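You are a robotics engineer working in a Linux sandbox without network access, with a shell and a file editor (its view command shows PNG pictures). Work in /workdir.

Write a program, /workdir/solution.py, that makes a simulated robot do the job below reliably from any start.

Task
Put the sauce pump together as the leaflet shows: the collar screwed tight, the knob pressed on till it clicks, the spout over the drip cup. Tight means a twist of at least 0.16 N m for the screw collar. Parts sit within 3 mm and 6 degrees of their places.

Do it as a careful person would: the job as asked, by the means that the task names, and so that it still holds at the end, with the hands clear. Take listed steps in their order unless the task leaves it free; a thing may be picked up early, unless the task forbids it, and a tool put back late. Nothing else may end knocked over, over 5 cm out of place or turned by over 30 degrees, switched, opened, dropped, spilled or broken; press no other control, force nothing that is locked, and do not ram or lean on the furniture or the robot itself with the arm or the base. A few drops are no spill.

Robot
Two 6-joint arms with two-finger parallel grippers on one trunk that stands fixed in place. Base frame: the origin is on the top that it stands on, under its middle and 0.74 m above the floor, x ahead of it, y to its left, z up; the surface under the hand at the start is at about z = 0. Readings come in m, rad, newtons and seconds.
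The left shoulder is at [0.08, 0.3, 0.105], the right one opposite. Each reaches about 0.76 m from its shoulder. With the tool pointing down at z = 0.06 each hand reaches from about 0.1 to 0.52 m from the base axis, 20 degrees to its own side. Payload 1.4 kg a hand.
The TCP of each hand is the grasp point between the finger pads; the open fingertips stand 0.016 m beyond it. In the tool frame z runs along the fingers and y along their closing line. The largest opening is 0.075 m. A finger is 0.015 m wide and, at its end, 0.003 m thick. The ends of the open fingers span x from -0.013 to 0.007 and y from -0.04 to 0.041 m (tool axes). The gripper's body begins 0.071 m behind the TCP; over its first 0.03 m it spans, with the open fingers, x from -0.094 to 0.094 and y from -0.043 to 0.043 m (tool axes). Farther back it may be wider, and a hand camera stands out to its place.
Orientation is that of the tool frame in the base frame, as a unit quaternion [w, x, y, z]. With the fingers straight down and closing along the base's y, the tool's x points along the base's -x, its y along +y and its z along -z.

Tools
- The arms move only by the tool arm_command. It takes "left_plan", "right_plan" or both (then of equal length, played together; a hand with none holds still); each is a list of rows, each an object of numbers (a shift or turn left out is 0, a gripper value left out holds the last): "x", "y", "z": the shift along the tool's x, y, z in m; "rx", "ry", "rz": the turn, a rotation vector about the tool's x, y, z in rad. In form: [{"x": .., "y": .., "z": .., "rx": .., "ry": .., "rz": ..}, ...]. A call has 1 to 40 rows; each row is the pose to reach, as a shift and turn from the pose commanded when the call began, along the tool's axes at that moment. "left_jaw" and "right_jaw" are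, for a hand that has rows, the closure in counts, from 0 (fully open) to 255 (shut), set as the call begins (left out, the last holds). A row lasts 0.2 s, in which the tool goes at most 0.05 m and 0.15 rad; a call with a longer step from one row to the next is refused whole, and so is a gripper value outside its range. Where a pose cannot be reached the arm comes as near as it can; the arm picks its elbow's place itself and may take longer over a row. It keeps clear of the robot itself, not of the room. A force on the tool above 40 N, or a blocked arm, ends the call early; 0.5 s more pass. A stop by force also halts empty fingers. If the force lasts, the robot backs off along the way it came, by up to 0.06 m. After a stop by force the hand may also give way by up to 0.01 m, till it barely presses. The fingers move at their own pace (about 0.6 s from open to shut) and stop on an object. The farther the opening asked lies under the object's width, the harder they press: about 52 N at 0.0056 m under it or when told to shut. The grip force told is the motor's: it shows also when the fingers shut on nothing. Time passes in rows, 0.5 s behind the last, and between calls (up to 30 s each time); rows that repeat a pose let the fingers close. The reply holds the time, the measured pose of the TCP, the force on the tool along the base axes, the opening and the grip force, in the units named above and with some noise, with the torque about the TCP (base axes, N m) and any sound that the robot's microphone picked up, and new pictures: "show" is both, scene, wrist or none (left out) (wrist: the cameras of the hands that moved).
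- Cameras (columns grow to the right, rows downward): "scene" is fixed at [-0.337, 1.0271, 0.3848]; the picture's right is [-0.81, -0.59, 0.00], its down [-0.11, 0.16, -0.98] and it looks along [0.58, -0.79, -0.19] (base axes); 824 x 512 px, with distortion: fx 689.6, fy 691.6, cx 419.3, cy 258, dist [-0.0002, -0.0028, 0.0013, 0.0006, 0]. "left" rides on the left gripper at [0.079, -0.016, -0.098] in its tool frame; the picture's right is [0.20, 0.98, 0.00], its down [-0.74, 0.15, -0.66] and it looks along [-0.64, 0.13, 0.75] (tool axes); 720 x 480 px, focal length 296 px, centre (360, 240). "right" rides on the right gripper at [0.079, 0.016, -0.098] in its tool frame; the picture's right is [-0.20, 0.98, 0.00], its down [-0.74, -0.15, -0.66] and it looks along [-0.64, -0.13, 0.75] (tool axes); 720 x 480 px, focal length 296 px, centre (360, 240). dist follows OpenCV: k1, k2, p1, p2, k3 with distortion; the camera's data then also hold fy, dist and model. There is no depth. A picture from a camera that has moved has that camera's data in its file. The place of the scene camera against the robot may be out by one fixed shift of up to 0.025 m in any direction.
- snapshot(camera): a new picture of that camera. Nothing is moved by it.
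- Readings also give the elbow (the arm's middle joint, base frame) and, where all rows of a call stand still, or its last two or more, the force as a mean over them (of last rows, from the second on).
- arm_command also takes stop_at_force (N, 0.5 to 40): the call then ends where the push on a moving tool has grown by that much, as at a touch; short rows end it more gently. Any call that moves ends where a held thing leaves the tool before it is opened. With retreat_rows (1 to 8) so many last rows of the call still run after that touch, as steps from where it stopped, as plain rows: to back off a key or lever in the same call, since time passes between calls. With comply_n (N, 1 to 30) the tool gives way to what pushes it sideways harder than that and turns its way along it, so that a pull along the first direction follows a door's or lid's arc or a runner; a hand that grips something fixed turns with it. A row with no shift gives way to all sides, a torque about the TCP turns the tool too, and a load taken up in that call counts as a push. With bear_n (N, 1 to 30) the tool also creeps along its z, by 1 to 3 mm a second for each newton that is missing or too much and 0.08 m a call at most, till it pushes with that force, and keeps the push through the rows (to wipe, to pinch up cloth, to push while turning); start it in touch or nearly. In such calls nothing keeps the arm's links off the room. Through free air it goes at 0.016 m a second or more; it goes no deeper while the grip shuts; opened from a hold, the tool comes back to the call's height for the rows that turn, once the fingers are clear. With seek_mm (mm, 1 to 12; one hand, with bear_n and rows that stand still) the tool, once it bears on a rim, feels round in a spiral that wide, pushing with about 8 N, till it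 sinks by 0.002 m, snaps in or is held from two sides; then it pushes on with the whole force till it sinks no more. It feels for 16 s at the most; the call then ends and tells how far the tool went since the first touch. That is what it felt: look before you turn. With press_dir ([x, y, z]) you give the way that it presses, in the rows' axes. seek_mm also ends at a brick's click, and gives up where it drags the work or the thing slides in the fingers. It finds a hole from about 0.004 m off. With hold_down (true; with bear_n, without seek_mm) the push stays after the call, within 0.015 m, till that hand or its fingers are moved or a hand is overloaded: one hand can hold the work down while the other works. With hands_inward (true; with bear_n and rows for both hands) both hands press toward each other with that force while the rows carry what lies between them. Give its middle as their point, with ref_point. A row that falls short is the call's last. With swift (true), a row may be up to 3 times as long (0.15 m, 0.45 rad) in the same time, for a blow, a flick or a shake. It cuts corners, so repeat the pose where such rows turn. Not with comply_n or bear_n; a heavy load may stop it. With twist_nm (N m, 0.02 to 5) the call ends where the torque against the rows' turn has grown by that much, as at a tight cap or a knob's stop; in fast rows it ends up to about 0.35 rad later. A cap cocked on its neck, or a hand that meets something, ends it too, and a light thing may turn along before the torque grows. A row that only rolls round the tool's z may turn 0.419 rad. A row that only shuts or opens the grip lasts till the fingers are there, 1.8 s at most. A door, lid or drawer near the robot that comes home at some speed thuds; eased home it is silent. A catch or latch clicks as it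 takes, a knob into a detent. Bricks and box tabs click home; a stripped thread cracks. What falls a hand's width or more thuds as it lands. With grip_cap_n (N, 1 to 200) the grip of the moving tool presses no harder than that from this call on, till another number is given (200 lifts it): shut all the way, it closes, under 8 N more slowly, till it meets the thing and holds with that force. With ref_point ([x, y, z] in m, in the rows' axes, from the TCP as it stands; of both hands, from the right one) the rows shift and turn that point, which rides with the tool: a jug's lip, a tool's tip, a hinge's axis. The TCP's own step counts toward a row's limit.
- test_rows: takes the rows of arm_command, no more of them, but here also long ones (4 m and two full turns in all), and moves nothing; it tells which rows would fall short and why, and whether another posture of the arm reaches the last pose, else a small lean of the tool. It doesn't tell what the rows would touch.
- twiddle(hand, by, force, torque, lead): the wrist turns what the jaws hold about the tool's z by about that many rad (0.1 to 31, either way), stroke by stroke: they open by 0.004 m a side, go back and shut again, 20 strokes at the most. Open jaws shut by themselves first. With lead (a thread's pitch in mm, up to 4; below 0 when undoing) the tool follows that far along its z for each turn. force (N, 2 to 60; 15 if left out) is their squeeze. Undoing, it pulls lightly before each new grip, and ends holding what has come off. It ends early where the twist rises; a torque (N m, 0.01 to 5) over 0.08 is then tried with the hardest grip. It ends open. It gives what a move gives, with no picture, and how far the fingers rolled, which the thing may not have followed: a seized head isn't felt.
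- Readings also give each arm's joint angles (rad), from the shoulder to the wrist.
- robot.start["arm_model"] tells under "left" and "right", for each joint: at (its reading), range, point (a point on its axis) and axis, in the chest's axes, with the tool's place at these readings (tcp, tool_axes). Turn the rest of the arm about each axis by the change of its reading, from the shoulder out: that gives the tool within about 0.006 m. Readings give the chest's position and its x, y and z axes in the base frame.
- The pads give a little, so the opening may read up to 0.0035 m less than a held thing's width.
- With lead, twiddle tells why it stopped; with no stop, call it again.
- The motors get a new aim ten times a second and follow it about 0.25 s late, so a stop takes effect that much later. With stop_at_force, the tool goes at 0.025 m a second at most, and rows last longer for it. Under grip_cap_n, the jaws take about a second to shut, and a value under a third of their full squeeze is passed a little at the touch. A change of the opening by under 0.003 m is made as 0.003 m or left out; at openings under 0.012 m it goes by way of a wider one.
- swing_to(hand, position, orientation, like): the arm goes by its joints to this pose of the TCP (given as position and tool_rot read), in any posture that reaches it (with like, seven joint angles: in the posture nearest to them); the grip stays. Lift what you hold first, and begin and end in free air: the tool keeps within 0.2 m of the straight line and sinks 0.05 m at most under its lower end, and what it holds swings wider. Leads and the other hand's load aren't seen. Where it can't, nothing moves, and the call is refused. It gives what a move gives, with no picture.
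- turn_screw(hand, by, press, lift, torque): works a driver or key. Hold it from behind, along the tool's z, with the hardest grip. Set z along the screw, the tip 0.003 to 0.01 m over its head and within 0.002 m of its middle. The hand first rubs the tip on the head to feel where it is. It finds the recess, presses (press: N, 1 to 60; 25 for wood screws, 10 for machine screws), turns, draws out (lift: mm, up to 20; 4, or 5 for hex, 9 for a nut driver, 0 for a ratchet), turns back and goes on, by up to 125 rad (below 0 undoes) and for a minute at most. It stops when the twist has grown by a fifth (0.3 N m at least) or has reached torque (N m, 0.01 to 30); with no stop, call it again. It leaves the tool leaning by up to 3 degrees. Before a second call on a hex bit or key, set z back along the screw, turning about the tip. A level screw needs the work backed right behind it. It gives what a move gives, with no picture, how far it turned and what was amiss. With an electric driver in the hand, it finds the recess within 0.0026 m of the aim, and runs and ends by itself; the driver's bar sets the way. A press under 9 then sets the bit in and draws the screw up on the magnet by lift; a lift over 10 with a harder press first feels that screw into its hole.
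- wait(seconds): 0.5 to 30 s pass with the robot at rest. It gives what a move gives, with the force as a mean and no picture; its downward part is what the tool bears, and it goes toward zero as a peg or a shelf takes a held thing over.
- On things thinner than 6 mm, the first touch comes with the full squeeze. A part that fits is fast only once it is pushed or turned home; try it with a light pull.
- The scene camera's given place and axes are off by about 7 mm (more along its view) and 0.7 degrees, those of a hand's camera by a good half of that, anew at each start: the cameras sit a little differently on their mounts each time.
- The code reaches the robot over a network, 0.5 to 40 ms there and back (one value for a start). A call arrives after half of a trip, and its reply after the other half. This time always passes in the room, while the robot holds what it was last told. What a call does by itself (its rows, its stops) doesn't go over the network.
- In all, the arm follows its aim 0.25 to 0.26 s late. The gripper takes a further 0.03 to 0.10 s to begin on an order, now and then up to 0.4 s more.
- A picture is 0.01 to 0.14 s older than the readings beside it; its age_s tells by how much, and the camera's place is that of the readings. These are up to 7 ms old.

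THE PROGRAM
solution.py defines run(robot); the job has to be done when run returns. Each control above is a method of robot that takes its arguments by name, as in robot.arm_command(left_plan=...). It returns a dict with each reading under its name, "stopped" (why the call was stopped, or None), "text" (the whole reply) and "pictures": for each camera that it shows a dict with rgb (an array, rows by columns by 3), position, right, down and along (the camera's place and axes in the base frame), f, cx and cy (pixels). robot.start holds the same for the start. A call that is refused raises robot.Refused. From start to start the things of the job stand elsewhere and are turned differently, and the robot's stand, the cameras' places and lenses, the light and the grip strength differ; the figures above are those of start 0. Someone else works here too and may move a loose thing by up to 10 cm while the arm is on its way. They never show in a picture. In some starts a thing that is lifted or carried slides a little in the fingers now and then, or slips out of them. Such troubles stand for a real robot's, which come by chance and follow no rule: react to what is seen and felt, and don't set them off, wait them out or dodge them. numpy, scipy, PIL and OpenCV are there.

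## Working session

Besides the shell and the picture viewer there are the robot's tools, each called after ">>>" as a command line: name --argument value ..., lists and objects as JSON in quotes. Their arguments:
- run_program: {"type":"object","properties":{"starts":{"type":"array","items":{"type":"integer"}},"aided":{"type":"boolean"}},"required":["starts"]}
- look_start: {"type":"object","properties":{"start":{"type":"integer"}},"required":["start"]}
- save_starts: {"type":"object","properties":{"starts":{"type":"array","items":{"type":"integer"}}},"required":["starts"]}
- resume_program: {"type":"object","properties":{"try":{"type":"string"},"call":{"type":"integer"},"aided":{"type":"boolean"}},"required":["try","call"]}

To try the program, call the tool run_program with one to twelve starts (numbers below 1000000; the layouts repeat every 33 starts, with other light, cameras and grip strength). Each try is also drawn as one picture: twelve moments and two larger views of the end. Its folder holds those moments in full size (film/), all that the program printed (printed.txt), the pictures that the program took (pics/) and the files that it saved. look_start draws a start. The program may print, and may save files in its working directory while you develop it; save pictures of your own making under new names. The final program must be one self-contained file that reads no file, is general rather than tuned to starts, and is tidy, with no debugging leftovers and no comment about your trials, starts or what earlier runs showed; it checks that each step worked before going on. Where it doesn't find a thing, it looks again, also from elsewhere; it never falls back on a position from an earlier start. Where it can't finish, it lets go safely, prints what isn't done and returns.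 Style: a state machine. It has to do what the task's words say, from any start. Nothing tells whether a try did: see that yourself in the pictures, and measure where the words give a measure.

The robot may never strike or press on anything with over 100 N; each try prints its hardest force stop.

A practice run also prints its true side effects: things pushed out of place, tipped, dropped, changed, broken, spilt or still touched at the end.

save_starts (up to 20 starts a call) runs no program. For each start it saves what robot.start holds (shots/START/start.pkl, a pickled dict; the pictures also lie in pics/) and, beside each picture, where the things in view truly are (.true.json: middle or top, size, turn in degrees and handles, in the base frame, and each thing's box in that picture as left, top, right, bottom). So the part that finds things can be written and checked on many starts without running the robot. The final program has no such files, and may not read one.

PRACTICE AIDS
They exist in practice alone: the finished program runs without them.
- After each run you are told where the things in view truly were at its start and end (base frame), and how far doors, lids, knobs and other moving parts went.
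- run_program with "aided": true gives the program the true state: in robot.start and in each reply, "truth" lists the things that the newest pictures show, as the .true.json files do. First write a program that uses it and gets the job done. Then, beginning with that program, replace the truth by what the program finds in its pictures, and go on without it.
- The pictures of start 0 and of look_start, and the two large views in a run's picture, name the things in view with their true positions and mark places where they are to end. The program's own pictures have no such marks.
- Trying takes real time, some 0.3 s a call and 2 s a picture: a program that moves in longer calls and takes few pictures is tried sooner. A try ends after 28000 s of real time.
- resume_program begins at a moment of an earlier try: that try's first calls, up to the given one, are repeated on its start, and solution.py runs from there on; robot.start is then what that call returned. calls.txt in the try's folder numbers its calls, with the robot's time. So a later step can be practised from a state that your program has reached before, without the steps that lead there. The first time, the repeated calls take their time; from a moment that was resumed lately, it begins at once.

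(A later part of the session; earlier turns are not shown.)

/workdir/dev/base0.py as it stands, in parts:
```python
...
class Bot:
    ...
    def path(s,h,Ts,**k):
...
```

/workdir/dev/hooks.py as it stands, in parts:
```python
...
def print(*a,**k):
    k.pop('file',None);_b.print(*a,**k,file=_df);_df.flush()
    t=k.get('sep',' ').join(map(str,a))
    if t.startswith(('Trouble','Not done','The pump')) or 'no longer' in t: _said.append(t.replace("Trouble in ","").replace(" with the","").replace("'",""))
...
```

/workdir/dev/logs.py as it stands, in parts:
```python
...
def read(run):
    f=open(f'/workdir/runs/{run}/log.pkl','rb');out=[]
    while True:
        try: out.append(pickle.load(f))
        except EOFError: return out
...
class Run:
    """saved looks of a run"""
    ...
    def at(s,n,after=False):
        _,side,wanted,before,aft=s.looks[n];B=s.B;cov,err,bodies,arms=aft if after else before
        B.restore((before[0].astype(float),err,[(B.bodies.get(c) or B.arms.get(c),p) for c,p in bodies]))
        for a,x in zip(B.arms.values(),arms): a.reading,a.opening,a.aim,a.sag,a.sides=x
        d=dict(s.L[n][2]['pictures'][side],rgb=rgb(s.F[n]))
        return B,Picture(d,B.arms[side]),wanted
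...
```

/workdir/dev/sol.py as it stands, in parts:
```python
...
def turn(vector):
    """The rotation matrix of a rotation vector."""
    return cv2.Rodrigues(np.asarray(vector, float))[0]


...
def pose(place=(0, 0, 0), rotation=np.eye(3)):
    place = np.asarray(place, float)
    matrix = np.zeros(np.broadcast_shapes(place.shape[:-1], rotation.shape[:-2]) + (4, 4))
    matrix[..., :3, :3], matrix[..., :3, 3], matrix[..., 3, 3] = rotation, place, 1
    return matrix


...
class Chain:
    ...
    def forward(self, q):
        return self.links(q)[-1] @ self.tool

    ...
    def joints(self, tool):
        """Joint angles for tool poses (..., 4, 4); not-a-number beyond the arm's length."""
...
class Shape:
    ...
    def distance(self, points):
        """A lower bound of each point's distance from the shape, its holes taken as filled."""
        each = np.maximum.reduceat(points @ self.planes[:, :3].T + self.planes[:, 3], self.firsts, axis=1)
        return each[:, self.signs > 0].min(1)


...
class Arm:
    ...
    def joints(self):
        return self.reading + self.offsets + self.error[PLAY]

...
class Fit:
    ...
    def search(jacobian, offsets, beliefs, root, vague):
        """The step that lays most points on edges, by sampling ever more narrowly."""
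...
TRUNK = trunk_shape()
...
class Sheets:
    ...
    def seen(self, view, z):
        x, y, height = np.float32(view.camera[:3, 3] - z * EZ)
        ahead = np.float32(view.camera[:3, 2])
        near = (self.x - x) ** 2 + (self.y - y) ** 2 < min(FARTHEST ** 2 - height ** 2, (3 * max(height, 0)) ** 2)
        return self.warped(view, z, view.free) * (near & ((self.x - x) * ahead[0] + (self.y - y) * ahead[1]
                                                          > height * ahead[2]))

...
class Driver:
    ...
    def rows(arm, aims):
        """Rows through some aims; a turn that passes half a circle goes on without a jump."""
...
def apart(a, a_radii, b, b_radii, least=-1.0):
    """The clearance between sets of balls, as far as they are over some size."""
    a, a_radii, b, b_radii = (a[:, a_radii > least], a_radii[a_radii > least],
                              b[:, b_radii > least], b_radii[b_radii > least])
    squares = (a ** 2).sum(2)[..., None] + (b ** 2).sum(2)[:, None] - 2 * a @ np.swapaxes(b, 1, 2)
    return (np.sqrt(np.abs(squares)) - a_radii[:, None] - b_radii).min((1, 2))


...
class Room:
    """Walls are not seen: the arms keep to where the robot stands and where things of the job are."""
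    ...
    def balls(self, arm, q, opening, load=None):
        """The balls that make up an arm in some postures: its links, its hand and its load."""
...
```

```bash
cd /workdir/dev; cat src/e_belief.py
```

```text
# ---------------------------------------------------------------------------
# Belief: one Kalman filter over the errors of both arms and the poses of all things.
# ---------------------------------------------------------------------------

OFFSETS, PLAY, MOUNT, FOOT = (slice(k, k + 6) for k in (0, 6, 12, 18))
STATES = 24 * len(SIDES) + 6 * len(KINDS)
PLAY_SPREAD = np.array([2.2, 1.6, 2.2, 2.2, 2.0, 2.0]) * 1e-3
ERROR_SPREAD = np.r_[np.array([0.6, 0.6, 0.7, 2.5, 2, 2.5]) * DEG, PLAY_SPREAD, np.array([2.4, 2, 4.5]) * MM,
                     [0.33 * DEG] * 3, np.array([15, 5, 4]) * MM, np.array([0.25, 0.4, 0.01]) * DEG]
SAG = np.r_[np.array([0, 0.45, 0.65]) * DEG, np.zeros(17), 1.5 * MM, 0, -DEG, 0]
TURNS = 30
CLOSE = 0.2
DRIFT_PER_RADIAN = np.array([0.6, 0.8, 0.8, 1.6, 1.6, 1.2]) * 1e-3


def spread(shift, turn_degrees):
    """The covariance of a step, from its spreads in millimetres and degrees."""
    return np.diag(np.r_[np.broadcast_to(shift, 3) * MM, np.broadcast_to(turn_degrees, 3) * DEG] ** 2)


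def carried(place, doubt):
    """A doubt given along a carrier's axes, along those of a thing at some place on it."""
    matrix = adjoint(inverse(place))
    return matrix @ doubt @ matrix.T


def tool_reading(reply, side):
    w, x, y, z = reply[f"{side}_tool_rot"]
    return pose(reply[f"{side}_position"], Rotation.from_quat([x, y, z, w]).as_matrix())


class Arm:
    """An arm's readings, and the errors that part them from where it truly is."""

    def __init__(self, side, first, start):
        self.side, self.chain, self.states = side, Chain(side), np.arange(first, first + 24)
        self.error, self.palm = SAG.copy(), palm_shape(SIDES[side])
        self.offsets = self.error[OFFSETS]
        self.mount = inverse(tool_reading(start, side)) @ camera_pose(start["pictures"][side])
        self.read(start)
        self.aim, self.aim_known, self.sag, self.sides = self.reading, False, np.zeros(6), np.zeros(6)

    def read(self, reply):
        self.reading = self.chain.joints(tool_reading(reply, self.side))
        self.opening = reply[f"{self.side}_opening"]

    def foot(self):
        return nudged(pose(self.chain.root), self.error[FOOT]) @ pose(-self.chain.root)

    def true_mount(self):
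        return nudged(self.mount, self.error[MOUNT])

    def tool_at(self, q):
        return self.foot() @ self.chain.forward(q)

    def camera_at(self, q):
        return self.tool_at(q) @ self.true_mount()

    def joints_for(self, tool):
        return self.chain.joints(inverse(self.foot()) @ tool)

    def room(self, q):
        """How far the joint that is nearest to its end is from it, both truly and as read."""
        return np.minimum(joint_room(q), joint_room(q - self.offsets))

    def ease(self, q):
        """The room that postures leave to the joints' ends, to the stretched elbow and to the wrist's dead points."""
        others = np.minimum((q[..., 2] - 0.6) / 2.5, 1.3 - np.abs(q[..., 4] - np.pi / 2))
        return np.minimum(self.room(q), np.nan_to_num(others))

    def joints(self):
        return self.reading + self.offsets + self.error[PLAY]

    def world(self):
        return self.tool_at(self.joints())

    def twist(self, q=None, camera=False):
        """How the states move the tool or the camera."""
        q = self.joints() if q is None else q
        matrix = np.zeros((6, STATES))
        matrix[:, self.states[OFFSETS]] = matrix[:, self.states[PLAY]] = adjoint(self.foot()) @ self.chain.twists(q)
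        matrix[:, self.states[FOOT]] = adjoint(self.foot() @ pose(self.chain.root))
        if camera:
            matrix[:, self.states[MOUNT]] = adjoint(self.camera_at(q))
        return matrix

    def pieces(self, opening):
        """The hand's shapes and their poses in the tool frame."""
        return [(self.palm, np.eye(4))] + [(shape, pose(sign * opening / 2 * EY)) for sign, shape in FINGERS.items()]


class Body:
    """A thing and its pose on what carries it: the table (None), another thing or a hand."""

    def __init__(self, name, shape, states=(), kind=None):
        self.name, self.shape, self.states, self.kind = name, shape, np.array(states, int), kind
        self.carrier = self.pose = self.detail = None
        self.misses, self.turn_votes, self.fallen, self.fast, self.doubted = 0, 0.0, False, False, []

    def world(self):
        return self.pose if self.carrier is None else self.carrier.world() @ self.pose

    def twist(self):
        matrix = np.zeros((6, STATES)) if self.carrier is None else self.carrier.twist()
        matrix[:, self.states] = adjoint(self.world())[:, :len(self.states)]
        return matrix

    def known(self):
        return self.pose is not None and (not isinstance(self.carrier, Body) or self.carrier.known())

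    def rests(self):
        return self.kind.rests[:None if self.fallen or self.name == "spring" else 1]

    def root(self):
        """What a thing is put together with."""
        return self.carrier.root() if isinstance(self.carrier, Body) and self.carrier.name != "holder" else self

    def doubts(self):
        """How often it has already been in doubt whether the thing is where it now seems to be."""
        return sum(np.linalg.norm(place - middle_of(self)) < 0.015 for place in self.doubted)

    def rests_on(self, other):
        return self.carrier is other or (isinstance(self.carrier, Body) and self.carrier.rests_on(other))


def middle_of(body):
    return moved(body.world(), body.shape.middle[None])[0]


class Edges:
    """The visible edge points of a shape in a picture, and how a step of the shape moves them."""

    def __init__(self, picture, camera, shape, place, screens, spacing=2.5):
        relative = inverse(camera) @ place
        points, there = shape.outline(inverse(relative)[:3, 3])
        local = moved(relative, points)
        pixels = picture.project(local)
        keep = np.flatnonzero(there & (local[:, 2] > 0.04) & picture.inside(pixels, 5))
        cells = (pixels[keep] / spacing).astype(int) @ [1, 1000] + 1000000 * shape.runs[keep].astype(int)
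        keep = keep[np.unique(cells, return_index=True)[1]]
        if shape is not picture.arm.palm:
            keep = keep[picture.hand[pixels[keep, 1].astype(int), pixels[keep, 0].astype(int)] != 1]
        material = np.zeros(len(keep))
        for other, where in [(shape, place)] + screens:
            back = inverse(where)
            targets, eye = moved(back @ place, points[keep]), (back @ camera)[:3, 3]
            ways = unit(targets - eye)
            near = np.linalg.norm(np.cross(other.middle - eye, ways), axis=1) < other.reach
            if near.any():
                material[near] += other.material(targets[near], eye)
        keep = keep[material < shape.slacks[keep]]
        local, tangents = local[keep], shape.tangents[keep] @ relative[:3, :3].T
        flat = local[:, :2] / local[:, 2:]
        self.pixels, self.count = pixels[keep], len(keep)
        self.normals = unit((tangents[:, :2] - flat * tangents[:, 2:])[:, ::-1] * [1, -1])
        pull = np.c_[self.normals, -(self.normals * flat).sum(1)] * picture.focal / local[:, 2:] @ relative[:3, :3]
        self.jacobian = np.c_[pull, np.cross(points[keep], pull)]

    def weights(self):
        """Edges that lie too near to another to be told apart count little."""
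        apart = self.pixels[:, None] - self.pixels
        across = np.abs((apart * self.normals[:, None]).sum(2))
        beside = (across > 0.5) & (across < 2.5) & ((apart ** 2).sum(2) < 10)
        return np.where((beside & (np.abs(self.normals @ self.normals.T) > 0.9)).any(1), 0.15, 1.0)


class Fit:
    """A shape fitted to one picture, within a given doubt of where it was thought to be."""

    def __init__(self, picture, camera, shape, place, screens, doubt):
        self.step, self.count, self.quality = np.zeros(6), 0, 0.0
        self.information, self.pull = np.zeros((6, 6)), np.zeros(6)
        root = np.linalg.cholesky(doubt + spread(0.01, 0.01))
        for attempt in range(3):
            start = self.step
            edges = Edges(picture, camera, shape, nudged(place, start), screens)
            if edges.count < 8:
                self.count = 0
                return
            vague = np.percentile(np.linalg.norm(edges.jacobian @ root, axis=1), 80) if attempt == 0 else 0.0
            offsets, beliefs = picture.peaks(edges.pixels, edges.normals, int(np.clip(3 * vague + 3, 6, 26)))
            offsets = offsets + (edges.jacobian @ start)[:, None]
            if vague > 0.9:
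                self.step = self.search(edges.jacobian, offsets, beliefs, root, vague)
            self.settle(edges, offsets, beliefs, root)
            if np.abs(edges.jacobian @ (self.step - start)).mean() < 1.2:
                break

    @staticmethod
    def search(jacobian, offsets, beliefs, root, vague):
        """The step that lays most points on edges, by sampling ever more narrowly."""
        some = slice(None, None, len(jacobian) // 110 + 1)
        moves, offsets, beliefs = (np.float32(a[some]) for a in (jacobian @ root, offsets, beliefs))
        random, mean, width = np.random.default_rng(0), np.zeros(6), 1.2 * np.eye(6)
        for tolerance in np.geomspace(np.clip(vague, 2.5, 5), 1.8, 3 if vague < 2.5 else 6):
            tries = np.float32(mean + random.normal(size=(260, 6)) @ width.T)
            misses = (offsets - (tries @ moves.T)[..., None]) / np.float32(tolerance)
            scores = (beliefs * np.maximum(1 - misses ** 2, 0)).max(2).sum(1) - 0.8 * (tries ** 2).sum(1)
            best = tries[np.argsort(-scores)[:16]]
            mean, width = best[:8].mean(0), np.linalg.cholesky(1.3 * np.cov(best.T) + 1e-3 * np.eye(6))
        return root @ mean

    def settle(self, edges, offsets, beliefs, root):
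        jacobian, weights, prior = edges.jacobian, edges.weights(), np.linalg.inv(root @ root.T)
        for width in (1.3, 1.3, 1.0, 1.0, 0.8, 0.8, 0.7):
            misses = offsets - (jacobian @ self.step)[:, None]
            shares = beliefs * np.exp(-0.5 * (misses / width) ** 2)
            total = shares.sum(1) + 1e-9
            weighted = jacobian.T * (weights * total / (total + 0.15))
            self.information, self.pull = weighted @ jacobian, weighted @ ((shares * offsets).sum(1) / total)
            self.step = np.linalg.solve(self.information + prior, self.pull)
        hits = [(beliefs * np.exp(-0.5 * ((misses + aside) / 0.9) ** 2)).max(1) @ weights / weights.sum()
                for aside in (0, -4.5, -2.8, 2.8, 4.5)]
        self.count, self.quality = weights.sum(), hits[0] - np.mean(hits[1:])


class Belief:
    def __init__(self, start):
        self.arms = {side: Arm(side, 24 * k, start) for k, side in enumerate(SIDES)}
        self.bodies = {name: Body(name, kind.shape, 48 + 6 * k + np.arange(6), kind)
                       for k, (name, kind) in enumerate(KINDS.items())}
        self.covariance = np.diag(np.r_[ERROR_SPREAD, ERROR_SPREAD, np.zeros(STATES - 48)] ** 2)
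        for arm in self.arms.values():
            at_tool, as_read = adjoint(inverse(arm.world())) @ arm.twist(), np.diag([(4 * MM) ** -2] * 3 + [0] * 3)
            miss = step_between(arm.world(), arm.chain.forward(arm.reading))
            self.fuse(at_tool, as_read, as_read @ miss, np.zeros((6, 6)))

    def known(self):
        return [body for body in self.bodies.values() if body.known()]

    def other(self, arm):
        return next(each for each in self.arms.values() if each is not arm)

    def held(self, arm):
        return next((body for body in self.known() if body.carrier is arm), None)

    def saved(self):
        return (self.covariance.copy(), [arm.error.copy() for arm in self.arms.values()],
                [(body.carrier, body.pose) for body in self.bodies.values()])

    def restore(self, saved):
        self.covariance = saved[0].copy()
        for arm, error in zip(self.arms.values(), saved[1]):
            arm.error[:] = error
        for body, (carrier, place) in zip(self.bodies.values(), saved[2]):
            body.carrier, body.pose = carrier, place

    def reset(self, states, covariance):
        self.covariance[states], self.covariance[:, states] = 0, 0
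        self.covariance[np.ix_(states, states)] = covariance

    def put(self, body, carrier, place, doubt):
        """Say anew where a thing is on its carrier."""
        body.carrier, body.pose, body.detail, body.misses, body.turn_votes = carrier, place, None, 0, 0.0
        self.reset(body.states, doubt)

    @staticmethod
    def forget(body):
        body.doubted.append(middle_of(body))
        body.pose = None

    def loosen(self, body, doubt):
        self.covariance[np.ix_(body.states, body.states)] += doubt

    def hand_over(self, body, carrier):
        """A thing stays where it is, but from now on it rides on another carrier."""
        change, place = np.eye(STATES), body.world()
        change[body.states] = self.doubt(body, 0 if carrier is None else carrier.twist())[0]
        body.carrier, body.pose = carrier, place if carrier is None else inverse(carrier.world()) @ place
        self.covariance = change @ self.covariance @ change.T

    def centre(self, body, point):
        """The fingers have shut on a thing: a point of it has come to lie midway between them."""
        across = body.pose[1, :3]
        self.loosen(body, carried(body.pose, spread([0.5, 2.5, 0.2], [1.0, 1.5, 0.7])))
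        row = np.r_[across, np.cross(point, across)] / (0.25 * MM)
        self.fuse(np.eye(STATES)[body.states], np.outer(row, row),
                  -row * moved(body.pose, point[None])[0, 1] / (0.25 * MM), np.zeros((6, 6)))

    def fade(self, states, kept, doubt):
        self.covariance[states] *= kept
        self.covariance[:, states] *= kept
        self.covariance[np.ix_(states, states)] += (1 - kept ** 2) * doubt

    def jolted(self, body, seat, play, kept=0.7):
        """A seated part may have moved within its play."""
        body.pose = nudged(seat, kept * step_between(seat, body.pose))
        self.fade(body.states, kept, play)

    def stirred(self, arm, travel=0.0, kept=0.0):
        """An arm has moved: its joints lie anew in their play, and it bends a little differently."""
        arm.error[PLAY] *= kept
        self.fade(arm.states[PLAY], kept, np.diag(PLAY_SPREAD ** 2))
        self.covariance[arm.states[OFFSETS], arm.states[OFFSETS]] += DRIFT_PER_RADIAN ** 2 * travel

    def shift(self, step):
        for arm in self.arms.values():
            arm.error += step[arm.states]
        for body in self.known():
            body.pose = nudged(body.pose, step[body.states])

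    def fuse(self, matrix, information, pull, noise):
        """Take in what was measured of matrix @ states, given in information form."""
        reach = self.covariance @ matrix.T
        gain = reach @ np.linalg.inv(np.eye(6) + information @ (matrix @ reach + noise))
        self.shift(gain @ pull)
        self.covariance -= gain @ information @ reach.T
        self.covariance = (self.covariance + self.covariance.T) / 2

    def doubt(self, body, other_twist):
        """The covariance of a thing's pose against something else, along the thing's own axes."""
        matrix = adjoint(inverse(body.world())) @ (body.twist() - other_twist)
        return matrix, matrix @ self.covariance @ matrix.T

    def screens(self, picture, tool, without):
        """All that may hide a thing in this picture."""
        return ([(body.shape, body.world()) for body in self.known() if body is not without]
                + [(shape, tool @ place) for shape, place in picture.arm.pieces(picture.opening)])

    def fit(self, picture, body, leeway=None):
        """Fit one thing to a picture of the arm's present posture, and learn from it if it is there.

        Leeway is a further doubt, which is granted where the thing fits much better for it.
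        """
        arm = picture.arm
        camera, place = arm.camera_at(arm.joints()), body.world()
        matrix, doubt = self.doubt(body, arm.twist(camera=True))
        sight = body.shape.middle - (inverse(place) @ camera)[:3, 3]
        detailed = body.detail is not None and np.linalg.norm(sight) < CLOSE
        roughness = body.kind.roughness if body.kind and not detailed else 0.3
        noise = spread(roughness, 0.1 + roughness / 4 + 15 * detailed * EZ)
        noise[:3, :3] += 0.004 ** 2 * np.outer(sight, sight)
        scene = picture, camera, body.detail if detailed else body.shape, place, self.screens(picture, arm.world(), body)
        fit, granted, enough = Fit(*scene, doubt + noise), 0.0, 0.1 if detailed else good_quality(body.name)
        if leeway is not None:
            other = Fit(*scene, doubt + noise + leeway)
            surprise = other.step @ np.linalg.solve(doubt + noise, other.step)
            if other.count >= 20 and other.quality > 1.25 * fit.quality + 0.05 and (surprise > 16 or fit.quality < enough):
                fit, granted = other, leeway
        fit.good = fit.count >= 12 and fit.quality > enough
        body.misses = 0 if fit.good else body.misses + (fit.count > 50 and fit.quality < 0.07)
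        if fit.good:
            self.loosen(body, granted)
            self.fuse(matrix, fit.information, fit.pull, noise)
        return fit

    def find_turn(self, picture, body):
        """Find at which turn about its axis a thing's mark has best fitted the pictures. Tells whether that is news."""
        arm, yaws = picture.arm, np.arange(TURNS) / TURNS * (body.kind.period or 2 * np.pi)
        camera, screens, votes = arm.camera_at(arm.joints()), self.screens(picture, arm.world(), body), np.zeros(TURNS)
        if not body.kind.period and np.linalg.norm(middle_of(body) - camera[:3, 3]) > CLOSE:
            return False
        for k, yaw in enumerate(yaws):
            edges = Edges(picture, camera, body.kind.mark, body.world() @ upright(0, 0, 0, yaw), screens, 1.5)
            if edges.count >= 3:
                offsets, beliefs = picture.peaks(edges.pixels, edges.normals, 3)
                votes[k] = ((beliefs * np.exp(-0.5 * (offsets / 1.2) ** 2)).max(1) - 0.15).sum()
        body.turn_votes = votes = 0.7 * body.turn_votes + votes
        best, detail = votes.argmax(), body.detail
        if votes[best] < 3:
            return False
        if not body.kind.period:
            body.detail = coil_shape(yaws[best])
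            return body.detail is not detail
        if votes[best] < 1.3 * votes[[-1, 0, 1]].max() + 1:
            return False
        spin, change = upright(0, 0, 0, wrapped(yaws[best], body.kind.period)), np.eye(STATES)
        change[np.ix_(body.states, body.states)] = adjoint(inverse(spin))
        body.pose, body.turn_votes = body.pose @ spin, np.roll(votes, -best)
        self.covariance = change @ self.covariance @ change.T
        self.loosen(body, spread(0, [0, 0, 3]))
        return True

    def review(self, picture, body):
        """Fit a thing to a picture that was taken earlier, from another posture."""
        arm, reading = picture.arm, picture.arm.reading
        self.stirred(arm, 0.05)
        arm.reading = picture.reading
        fit = self.fit(picture, body)
        arm.reading = reading
        self.stirred(arm)
        return fit

    def observe_fingers(self, picture):
        """The wide open fingers show how the camera sits on the hand."""
        fingers = Body("fingers", picture.arm.palm)
        fingers.carrier, fingers.pose = picture.arm, np.eye(4)
        return self.fit(picture, fingers)

    def calibrate(self, pictures):
        """Find the arms' errors from the spots that pairs of pictures have in common."""
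        features, pairs = [picture.features() for picture in pictures], []
        for i, j in itertools.combinations(range(len(pictures)), 2):
            (rays_i, looks_i), (rays_j, looks_j) = features[i], features[j]
            if min(len(rays_i), len(rays_j)) < 8 or pictures[i].camera()[:3, 2] @ pictures[j].camera()[:3, 2] < 0.4:
                continue
            alike = looks_i @ looks_j.T
            partners, rows = alike.argmax(1), np.arange(len(alike))
            second, first = np.partition(alike, -2, axis=1)[:, -2:].T
            sure = (alike.argmax(0)[partners] == rows) & (first > 0.9) & (1 - first < 0.6 * (1 - second))
            if sure.sum() >= 8:
                pairs.append((i, j, rays_i[sure], rays_j[partners[sure]]))
        prior, total = np.linalg.inv(self.covariance[:48, :48]), np.zeros(48)
        for width in (25, 25, 12, 12, 6, 6, 3, 3, 1.5, 1.5, 1, 1):
            cameras = [picture.camera() for picture in pictures]
            twists = [p.arm.twist(p.reading + p.arm.offsets, camera=True)[:, :48] for p in pictures]
            information, pull = prior.copy(), -prior @ total
            for i, j, rays_i, rays_j in pairs:
                a, b = rays_i @ cameras[i][:3, :3].T, rays_j @ cameras[j][:3, :3].T
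                line = cameras[j][:3, 3] - cameras[i][:3, 3]
                normal, both = np.cross(line, a), np.cross(a, b)
                scale = pictures[i].focal / np.sqrt((normal ** 2 + np.cross(line, b) ** 2).sum(1) + 1e-5)
                misses = (normal * b).sum(1) * scale
                jacobian = np.c_[both, np.cross(cameras[j][:3, 3], both) + np.cross(b, normal)] * scale[:, None]
                weighted = jacobian.T / (1 + (misses / width) ** 2) ** 2 / width ** 2
                plays = np.c_[twists[i][:, pictures[i].arm.states[PLAY]], twists[j][:, pictures[j].arm.states[PLAY]]]
                damping = np.linalg.inv(np.eye(6) + weighted @ jacobian @ (plays * 6e-5 @ plays.T))
                matrix = twists[j] - twists[i]
                matrix[:, [*range(6, 12), *range(30, 36)]] = 0
                information += matrix.T @ damping @ weighted @ jacobian @ matrix
                pull -= matrix.T @ damping @ weighted @ misses
            step = np.linalg.solve(information, pull)
            total += step
            self.shift(np.r_[step, np.zeros(STATES - 48)])
        self.covariance[:48, :48] = np.linalg.inv(prior + (information - prior) / 3)


def good_quality(name):
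    return {"spring": 0.17, "base": 0.2, "spout": 0.2, "plunger": 0.22, "barrel": 0.22}.get(name, 0.25)
```

```bash
cd /workdir/dev; cat src/c_models.py; cat t_s3.py
```

```text
# ---------------------------------------------------------------------------
# The things of the job. Each stands on z = 0; +y is the pump's back.
# ---------------------------------------------------------------------------

def base_shape():
    shape = Shape()
    shape.box(110, 210, 0, 12)
    for length, y, top, bevel in ((122, 30, 37, 3.5), (52, -66.7, 18.2, 3)):
        shape.box(68, length + 8, 12, top, y=y)
        shape.box(62, length + 2, 12, top, y=y, sign=-1, edges="")
        shape.loop(64, length + 4, top, y=y)
        shape.loop(60, length, top - bevel, y=y, slack=2.5)
    shape.loop(60, 122, 12, y=30)
    return shape.done()


def cup_shape():
    shape = Shape()
    shape.box(58, 49.6, 0, 19.6, corner=5.5, blunt=(2.7, 0.8))
    shape.box(54.2, 45.8, 3, 19.6, sign=-1, corner=3.2, blunt=(0, 0.8), edges="high")
    return shape.done()


def jar_shape():
    shape = Shape()
    shape.box(58, 119.8, 0, 100, corner=4.2, blunt=(1, 0.8))
    shape.box(53, 114.8, 3, 100, sign=-1, corner=2.6, edges="high")
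    return shape.done()


def lid_shape():
    shape = Shape()
    shape.box(58, 120, 8, 14)
    shape.box(49.7, 111.5, 0, 8, edges="low side")
    shape.box(34.8, 34.8, 0, 14, y=22, sign=-1, edges="low high")
    shape.box(17.7, 17.7, 0, 14, y=-34, sign=-1, edges="low high")
    return shape.done()


def barrel_shape():
    shape = Shape()
    shape.cylinder(15.6, 0, 76, blunt=(1, 0), edges="low side")
    shape.box(33, 33, 76, 86, edges="low side")
    shape.cylinder(24, 86, 92)
    shape.cylinder(15.5, 92, 104)
    shape.cylinder(12.3, 3, 104, sign=-1, edges="high")
    return shape.done()


def ball_shape():
    shape, k = Shape(), np.arange(30)
    z = (k + 0.5) / 30
    ways = np.c_[np.sqrt(1 - z * z) * np.cos(2.4 * k), np.sqrt(1 - z * z) * np.sin(2.4 * k), z]
    shape.solid(np.r_[ways, -ways] * 7.6 + 8 * EZ)
    shape.edge(np.tile(8 * EZ, (30, 1)), ways, 7.75)
    return shape.done()


def key_shape():
    """The barrel's key, and without edges the round parts that hide it."""
    shape = Shape()
    shape.cylinder(15.6, 0, 76, edges="")
    shape.box(33, 33, 76, 86, edges="low side")
    shape.cylinder(24, 86, 92, edges="")
    return shape.done()


def spring_shape():
    """The spring as a plain tube, which is the same at any turn."""
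    shape = Shape()
    shape.cylinder(11.2, 0.7, 61.3)
    shape.cylinder(9.3, 0.7, 61.3, sign=-1, edges="low high")
    return shape.done()


@functools.lru_cache(maxsize=None)
def coil_shape(yaw):
    """The spring with its coils, at some turn."""
    shape, turns = Shape(), np.linspace(0, 9, 360)
    shape.cylinder(11.2, 0.7, 61.3, edges="")
    shape.cylinder(10.95, 0.7, 61.3, sign=-1, edges="")
    wire = np.c_[about(EZ, 2 * np.pi * turns + yaw)[:, :2, 0] * 10.25, np.interp(turns, (0, 1, 8, 9), (1, 3.2, 58.9, 61.1))]
    shape.edge(wire, np.gradient(wire, axis=0), 0.9, 2.5)
    return shape.done()


def plunger_shape():
    shape = Shape()
    shape.cylinder(11.85, 0, 13.2, blunt=(1, 0))
    shape.cylinder(5, 13.2, 82.7, edges="low side")
    shape.cylinder(3.45, 82.7, 85, edges="high")
    return shape.done()


def bush_shape(radius, height, socket):
    """A bush for the plunger's rod, with a socket of some depth for the barrel's neck."""
    shape = Shape()
    shape.cylinder(radius, 0, height)
    shape.cylinder(6.2, socket, height, sign=-1, edges="low high")
    if socket:
        shape.cylinder(16, 0, socket, sign=-1, edges="low")
    return shape.done()


def knob_shape():
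    shape = Shape()
    shape.cylinder(11.9, 0, 14, edges="low side")
    shape.cylinder(19.8, 14, 27, blunt=(2.3, 6.3))
    return shape.done()


def spout_shape():
    shape, bend = Shape(), np.linspace(0, np.pi / 2, 4)
    shape.cylinder(6, 0, 76, edges="low side")
    shape.box(16, 16, 76, 86, edges="low side")
    shape.box(26, 26, 86, 91.6)
    over = [(0, 13 * np.cos(a) - 13, 119.3 + 13 * np.sin(a)) for a in bend]
    down = [(0, -51.5 - 13 * np.sin(a), 119.3 + 13 * np.cos(a)) for a in bend]
    shape.pipe([(0, 0, 91.6)] + over + down + [(0, -64.5, 113)], 6)
    shape.loop(12, 12, 113, y=-64.5, corner=6)
    return shape.done()


def holder_shape():
    shape = Shape()
    shape.box(200, 70, 0, 6.5)
    shape.cylinder(10.6, 6.5, 58, 75.4, 10.2)
    shape.cylinder(6.6, 6.5, 25.4)
    shape.cylinder(6.6, 6.5, 14.6, -70)
    return shape.done()


def mouth_shape():
    shape = Shape()
    shape.cylinder(10, 103, 104, edges="")
    return shape.done()


def leaflet_shape():
    def on_board(across, up):
        return across, -97 + up / 2, up * np.sqrt(0.75)

    shape = Shape()
    board = [on_board(across, up) for across in (-210, 210) for up in (0, 306)]
    shape.solid(board + [(-210, 97, 0), (210, 97, 0)])
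    for up in (2, 100, 190, 280, 306):
        shape.line(on_board(-210, up), on_board(210, up), slack=5)
    for across in (-210, -121, 40, 210):
        shape.line(on_board(across, 10), on_board(across, 280), slack=5)
    return shape.done()


def trunk_shape():
    """The trunk and the plates under the two arms."""
    shape = Shape()
    shape.cylinder(50, 0, 45, edges="")
    shape.cylinder(36, 45, 130, edges="")
    shape.pipe([(0, 0, 100), (-130, 0, 520)], 22)
    for y in (-300, 300):
        shape.solid(list(itertools.product((25, 95), (y - 101, y + 101), (0, 6))))
    return shape.done()


def finger_shape(sign):
    """One finger, with its pad in the plane y = 0 of the tool frame."""
    shape = Shape()
    waist = [(9, 0, -40), (-57, 0, -40), (9, 17, -40), (-57, 20, -40)]
    tip = [(x, y, 13.5) for x in (-6, 7) for y in (0, 3)]
    root = [(x, y, z) for x in (-94, 9) for y in (0, 25) for z in (-53, -63)]
    for corners in (tip + waist, waist + root):
        shape.solid(np.array(corners) * [1, sign, 1])
    return shape.done()


def palm_shape(sign):
    """The rail behind the fingers, and the outlines that the wide open fingers show to the camera."""
    shape = Shape()
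    shape.solid(list(itertools.product((-96, 11), (-62, 62), (-61, -90))))
    for path in ([(-4.4, -37.4, 11.5), (-8.7, -37.4, 6.8), (-15.3, -37.5, -0.8), (-42.4, -37.9, -41.4)],
                 [(8.5, -39.8, 10), (9.5, -43.4, -15.4), (11, -56.5, -50.3)],
                 [(-6.3, 37.6, 12.1), (-10.6, 37.5, 7.4), (-17.2, 37.4, -0.2), (-44.4, 37.1, -40.7)],
                 [(6.4, 40.8, 10.7), (7.2, 44.8, -14.6), (8, 58.6, -49.3)]):
        path = np.array(path) * [1, sign, 1]
        for a, b in zip(path, path[1:]):
            shape.line(a, b, trim=1.5, slack=500)
    return shape.done()


FINGERS = {sign: finger_shape(sign) for sign in (-1, 1)}
MOUTH = mouth_shape()
STANDING = np.eye(4)
SIDE, TOP = (0, 1, 0), (0, 0, 1)


def resting(shape, down):
    """How a shape rests on that face of its hull which looks most nearly in some direction."""
    corners = np.concatenate(shape.hulls)
    faces = ConvexHull(corners).equations[:, :3]
    face = unit(faces[np.argmax(faces @ down)] * [down[0] != 0, 1, 1])
    rotation = turn(about(EZ, np.arctan2(face[1], face[0]))[:, 1] * np.arccos(-face[2]))
    return pose(np.r_[-(rotation @ shape.middle)[:2], (corners @ face).max()], rotation)


class Kind:
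    """What is known of a thing beforehand.

    colour: its colour class. core: points of it that show this colour from all sides (mm).
    period: the turn about z after which it is the same again, 0 for a round thing.
    falls: its sides on which it may lie after a fall. decks: its own flat tops (width, length, y, z).
    roughness: how far off a fit of its shape may be (mm). mark: edges that show its turn only from close by.
    """

    def __init__(self, shape, colour, core, period, falls=(), decks=(), roughness=0.1, mark=None):
        self.shape, self.mark, self.colour, self.core = shape, mark, colour, np.array(core, float) * MM
        self.period, self.decks, self.roughness = period * DEG, np.array(decks, float) * MM, roughness
        self.rests = [STANDING] + [resting(shape, down) for down in falls]


KINDS = {
    "holder": Kind(holder_shape(), "teal", [(x, y, 6) for x in (-85, -35, 35, 90) for y in (-22, 22)], 360,
                   decks=[(200, 70, 0, 8)]),
    "lid": Kind(lid_shape(), "black", [(x, y, 12) for x in (-22, 22) for y in (-48, 0, 48)], 360,
                decks=[(58, 120, 0, 14)]),
    "base": Kind(base_shape(), "grey", [(0, y, 12) for y in (-70, 0, 70)], 360,
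                 decks=[(110, 210, 0, 12), (68, 60, -66.7, 18.2), (68, 130, 30, 37)]),
    "leaflet": Kind(leaflet_shape(), "printed", [(x, z * 0.577 - 97, z) for x in range(-175, 180, 25) for z in (45, 125)],
                    360, roughness=5.0),
    "knob": Kind(knob_shape(), "red", [(12, 0, 22), (-12, 0, 22), (0, 12, 22), (0, -12, 22)], 0,
                 [(0, 1, -0.5), SIDE, TOP]),
    "ring": Kind(bush_shape(12.9, 13.5, 0), "yellow", [(8, 0, 9), (-8, 0, 9), (0, 8, 9), (0, -8, 9)], 0, [SIDE]),
    "ball": Kind(ball_shape(), "red", [(0, 0, 8)], 0),
    "cup": Kind(cup_shape(), "black", [(x, y, 10) for x in (-19, 19) for y in (-15, 15)], 180, [SIDE, TOP]),
    "collar": Kind(bush_shape(21, 17.4, 10.8), "black", [(12, 0, 12), (-12, 0, 12), (0, 12, 12), (0, -12, 12)], 0,
                   [SIDE, TOP]),
    "jar": Kind(jar_shape(), "pale", [(0, y, 50) for y in (-40, 0, 40)], 180),
    "spout": Kind(spout_shape(), "grey", [(0, 0, 88), (0, -32, 132)], 360, [(1, -0.07, -0.08), (-1, -0.07, -0.08)]),
    "barrel": Kind(barrel_shape(), "grey", [(0, 0, 20), (0, 0, 60)], 90, [(0, 1, -0.1)], mark=key_shape()),
    "plunger": Kind(plunger_shape(), "grey", [(0, 0, 7), (0, 0, 40), (0, 0, 70)], 0, [(0, 1, 0.1)]),
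    "spring": Kind(spring_shape(), "wiry", [(0, 0, z) for z in (8, 23, 39, 54)], 0, [SIDE], roughness=0.8,
                   mark=coil_shape(0)),
}
SOCKET = np.array([75.4, 10.2, 8]) * MM


"""RUN:part:from:upto[:fallen]"""
from logs import *
import t_search
_r=Search.ranked
def ranked(s,b,g,v,c):
    f=_r(s,b,g,v,c)
    if os.environ.get('V'):
        for x,(_,p,_) in f[:10]: print('   ',c,'%.2f'%x,moved(p,b.shape.middle[None])[0]*1e3,'up %.2f yaw %.0f'%(p[2,2],yaw_of(p)/DEG))
    return f
Search.ranked=ranked
for a in sys.argv[1:]:
    run,name,n0,n1,*fallen=a.split(':');R=Run(run);ns=[n for n in sorted(R.looks) if int(n0)<=n<=int(n1)];P=[R.at(n,True)[1] for n in ns];B=R.B;T={}
    if int(n0)==0: restore(B,states(run)[0])
    else: place=None
    for n in range(int(n0),int(n1)+1): T.update(R.truth(n))
    b=B.bodies[name];place=middle_of(R.at(ns[0])[0].bodies[name])[:2] if int(n0) else B.bodies['base'].world()[:2,3]
    if int(n0): R.at(ns[-1],True)
    b.pose=None;b.carrier=None;b.fallen=bool(fallen);S=Search(B,P);t0=time.time();S.last=0;ok=S.find(b,place,.2 if int(n0) else .55)
    print(a,len(P),ok,round(S.last,2),(middle_of(b)*1e3,b.world()[:3,2]) if ok else '',[np.array(T[name]['centre'])*1e3,T[name]['tilt'],T[name]['yaw']] if name in T else '','%.0fs'%(time.time()-t0),flush=True)
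```

View /tmp/v/a.jpg

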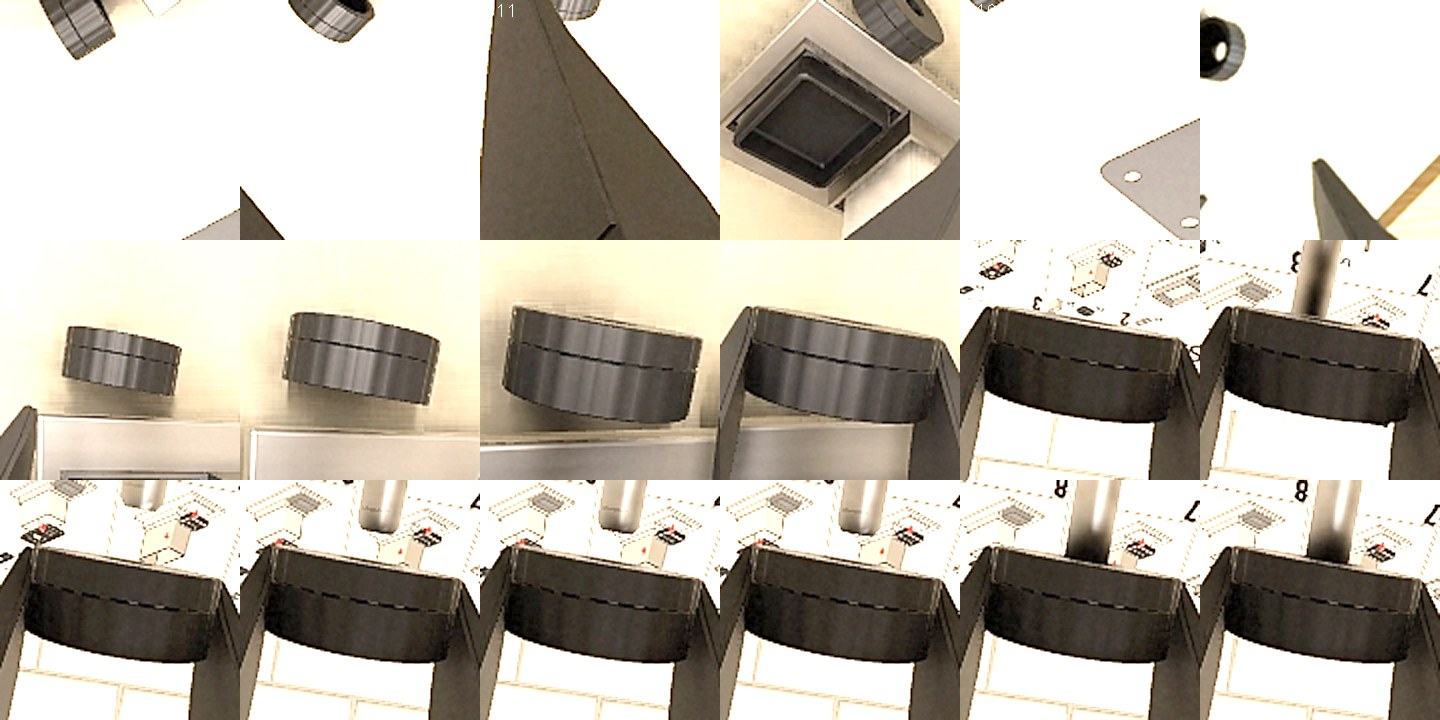

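```bash
cd /workdir/dev; export OMP_NUM_THREADS=1; cat > t_meet.py <<'E'
from logs import *
import re,collections
cnt=collections.Counter()
for d in sorted(glob.glob('/workdir/runs/02[2-4]_start*')):
    run=os.path.basename(d)
    try: L=read(run)
    except Exception: continue
    for n,(name,k,r) in enumerate(L):
        t=r.get('text','')
        for m in set(re.findall(r"would meet [a-z' ]+",t)):
            cnt[run,name,m]+=1
            if cnt[run,name,m]==1: print(run,n,name,m)
print(cnt)
L=read('024_start13')
for n,(name,k,r) in enumerate(L):
    if 'would meet' in r.get('text',''): print(n,name,r['text'][:500]);break
L=read('024_start11')
for n,(name,k,r) in enumerate(L):
    if 'robot\'s body' in r.get('text',''): print(n,name,r['text'][:700]);break
E
python t_meet.py
```

```text
022_start10 557 test_rows would meet the other arm
022_start3 551 arm_command would meet the robot's body
022_start8 773 test_rows would meet the other arm
023_start0 655 arm_command would meet the robot's body
024_start11 89 test_rows would meet the robot's body
024_start11 91 test_rows would meet the other arm
024_start11 135 arm_command would meet the other arm
024_start13 727 arm_command would meet the other arm
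024_start7 334 test_rows would meet the other arm
024_start8 800 test_rows would meet the other arm
024_start9 89 test_rows would meet the robot's body
024_start9 356 arm_command would meet the robot's body
Counter({('024_start11', 'test_rows', "would meet the robot's body"): 24, ('024_start13', 'arm_command', 'would meet the other arm'): 15, ('022_start3', 'arm_command', "would meet the robot's body"): 13, ('024_start7', 'test_rows', 'would meet the other arm'): 10, ('022_start10', 'test_rows', 'would meet the other arm'): 8, ('024_start9', 'test_rows', "would meet the robot's body"): 7, ('022_start8', 'test_rows', 'would meet the other arm'): 6, ('024_start11', 'arm_command', 'would meet the other arm'): 5, ('024_start8', 'test_rows', 'would meet the other arm'): 5, ('023_start0', 'arm_command', "would meet the robot's body"): 1, ('024_start11', 'test_rows', 'would meet the other arm'): 1, ('024_start9', 'arm_command', "would meet the robot's body"): 1})
727 arm_command clock: 1110.0
left_position: [0.2116, -0.0575, 0.1084]
left_tool_rot: [0.121, 0.756, 0.625, -0.152]
left_wrist_force: [-0.4, -0.7, -1.9]
left_ft_torque: [-0.04, 0.01, -0.04]
left_opening: 0.0385
left_grasp_force: 45.6
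left_joint angles: [1.133, 0.29, 0.0, 1.557, 0.977, 1.339, -0.59]
left_elbow: [0.1, 0.2141, 0.3579]
left hand out of reach, approached as far as the arm can: row 5 (row 5: the arm would meet the other arm; short by 0.005 m and 0.017 rad)
right_position: [0.2892, -0.1507, 0.2979]
ri
89 test_rows right hand would fall short: row 1, 2 (row 1: the arm would meet the robot's body; short by 0.028 m and 0.017 rad; no clear posture reaches the last pose from here)
```

```bash
cd /workdir/dev; export OMP_NUM_THREADS=1; cat > t_meet.py <<'E'
from logs import *
import re,collections
from scipy.spatial.transform import Rotation as Rot
def info(B,room,arm,q):
    other=B.other(arm)
    c,r=room.balls(arm,q,arm.opening);oc,orr=room.balls(other,other.joints()[None],other.opening)
    d=np.linalg.norm(c[:,:,None]-oc[:,None],axis=3)-r[:,None]-orr
    k,i,j=np.unravel_index(d.argmin(),d.shape)
    t=TRUNK.distance(c.reshape(-1,3)).reshape(c.shape[:2])-r;t[:,:5]=9
    k2,i2=np.unravel_index(t.argmin(),t.shape)
    s=apart(c[:,12:],r[12:],c[:,:5],r[:5]).min()
    return 'other %.0f (row %d ball %d/%d) trunk %.0f (row %d ball %d at %s) self %.0f'%(d.min()*1e3,k,i,j,t.min()*1e3,k2,i2,c[k2,i2]*1e3,s*1e3)
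for run in '022_start10 022_start3 022_start8 023_start0 024_start11 024_start13 024_start7 024_start8 024_start9'.split():
    R=Run(run);L=R.L;seen=collections.Counter();lk=sorted(R.looks)
    for n,(name,k,r) in enumerate(L):
        m=re.search(r"row (\d+): the arm would meet ([a-z' ]+); short by ([\d.]+) m and ([\d.]+)",r.get('text',''))
        if not m: continue
        seen[name,m[2]]+=1
        if seen[name,m[2]]>2: continue
        B=R.at(max(x for x in lk if x<n))[0];side=[s for s in ('left','right') if s+'_plan' in k][0];arm=B.arms[side]
        prev=next(x[2] for x in L[n-1::-1] if 'left_position' in x[2])
        for a in B.arms.values(): a.read(prev)
        room=Room(B);here=arm.chain.forward(arm.reading);rows=k[side+'_plan'];row=rows[int(m[1])-1]
        tool=here@pose([row[x] for x in 'xyz'],turn(np.array([row[x] for x in ('rx','ry','rz')])))
        q=arm.chain.joints(tool)[None]
        print(run,n,name,side,m[2],m[3],'tcp',tool[:3,3]*1e3,'z',tool[:3,2],info(B,room,arm,q))
E
python t_meet.py
```

```text
022_start10 557 test_rows right the other arm 0.017 tcp [ 128.04 -136.81  154.68] z [ 0.39 -0.02 -0.92] other 26 (row 0 ball 10/27) trunk 40 (row 0 ball 33 at [ 45.05 -74.28 173.2 ]) self 43
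022_start10 558 test_rows right the other arm 0.021 tcp [ 118.34 -117.79  178.18] z [ 0.35  0.13 -0.93] other 16 (row 0 ball 10/33) trunk 55 (row 0 ball 56 at [ 23.33 -70.19 222.32]) self 57
022_start3 551 arm_command left the robot's body 0.004 tcp [104.15 158.46  35.15] z [ 0.35  0.06 -0.93] other 340 (row 0 ball 10/2) trunk 12 (row 0 ball 13 at [107.53 185.84  19.21]) self 13
022_start3 552 arm_command left the robot's body 0.008 tcp [ 99.67 164.07  43.09] z [ 0.35  0.09 -0.93] other 340 (row 0 ball 10/3) trunk 18 (row 0 ball 14 at [ 97.26 190.48  25.74]) self 12
022_start8 773 test_rows right the other arm 0.003 tcp [ 110.93 -101.16  217.71] z [ 0.02  0.27 -0.96] other 14 (row 0 ball 10/56) trunk 60 (row 0 ball 33 at [  8.59 -70.03 288.13]) self 90
022_start8 774 test_rows right the other arm 0.002 tcp [ 110.93 -101.16  217.71] z [ 0.02  0.27 -0.96] other 14 (row 0 ball 10/56) trunk 60 (row 0 ball 33 at [  8.59 -70.03 288.13]) self 90
023_start0 655 arm_command left the robot's body 0.006 tcp [ 114.46 -169.61   32.22] z [-0.04 -0.44 -0.9 ] other 28 (row 0 ball 55/1) trunk 14 (row 0 ball 34 at [  91.58 -183.5    20.89]) self 216
024_start11 89 test_rows right the robot's body 0.028 tcp [ 38.32 153.47  41.51] z [-0.05  0.07 -1.  ] other 28 (row 0 ball 10/3) trunk 19 (row 0 ball 36 at [ 68.58 189.98  26.07]) self 220
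024_start11 91 test_rows right the other arm 0.033 tcp [ 42.5  194.53 216.78] z [-0.03  0.49 -0.87] other 15 (row 0 ball 52/4) trunk 63 (row 0 ball 8 at [ 25.96  25.74 418.44]) self 231
024_start11 98 test_rows right the robot's body 0.029 tcp [ 39.77 155.99  46.07] z [-0.03  0.07 -1.  ] other 42 (row 0 ball 71/1) trunk 23 (row 0 ball 12 at [ 70.15 192.48  30.89]) self 225
024_start11 135 arm_command right the other arm 0.004 tcp [ 43.22 147.92 101.06] z [-0.03  0.04 -1.  ] other 20 (row 0 ball 10/4) trunk 45 (row 0 ball 7 at [ 30.26  21.32 344.35]) self 191
024_start11 136 arm_command right the other arm 0.005 tcp [ 42.95 151.04 104.11] z [-0.01  0.07 -1.  ] other 19 (row 0 ball 10/4) trunk 44 (row 0 ball 7 at [ 28.59  19.84 345.98]) self 193
024_start13 727 arm_command left the other arm 0.005 tcp [215.41 -54.53 110.84] z [-0.07 -0.36 -0.93] other 25 (row 0 ball 10/32) trunk 114 (row 0 ball 71 at [162.42 -20.25 181.63]) self 168
024_start13 729 arm_command left the other arm 0.007 tcp [208.26 -49.66 115.89] z [-0.09 -0.34 -0.94] other 25 (row 0 ball 10/32) trunk 108 (row 0 ball 71 at [156.59 -16.83 188.18]) self 160
024_start7 334 test_rows right the other arm 0.006 tcp [130.49  -2.32 229.09] z [ 0.09  0.36 -0.93] other -11 (row 0 ball 33/66) trunk 82 (row 0 ball 79 at [ 39.32 -72.18 315.28]) self 149
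024_start7 335 test_rows right the other arm 0.006 tcp [130.49  -2.32 229.09] z [ 0.09  0.36 -0.93] other -11 (row 0 ball 33/66) trunk 82 (row 0 ball 79 at [ 39.32 -72.18 315.28]) self 149
024_start8 800 test_rows right the other arm 0.004 tcp [ 224.3  -174.58  219.76] z [ 0.17  0.15 -0.97] other -15 (row 0 ball 57/52) trunk 165 (row 0 ball 71 at [ 162.25 -143.53  294.01]) self 56
024_start8 801 test_rows right the other arm 0.022 tcp [ 231.11 -161.39  233.49] z [ 0.21  0.2  -0.96] other -15 (row 0 ball 61/71) trunk 164 (row 0 ball 71 at [ 168.14 -131.87  307.75]) self 63
024_start9 89 test_rows right the robot's body 0.016 tcp [  35.08 -134.9    40.9 ] z [ 0.34  0.22 -0.91] other 355 (row 0 ball 36/0) trunk 28 (row 0 ball 15 at [  49.58 -171.34   35.73]) self 12
024_start9 349 test_rows right the robot's body 0.004 tcp [ 131.13 -405.33   66.67] z [ 0.18  0.45 -0.88] other 427 (row 0 ball 5/56) trunk 46 (row 0 ball 34 at [  89.22 -392.37   53.95]) self 29
024_start9 356 arm_command right the robot's body 0.005 tcp [ 125.19 -411.5    72.06] z [ 0.23  0.47 -0.85] other 436 (row 0 ball 5/56) trunk 53 (row 0 ball 34 at [  85.03 -394.52   60.09]) self 30
```

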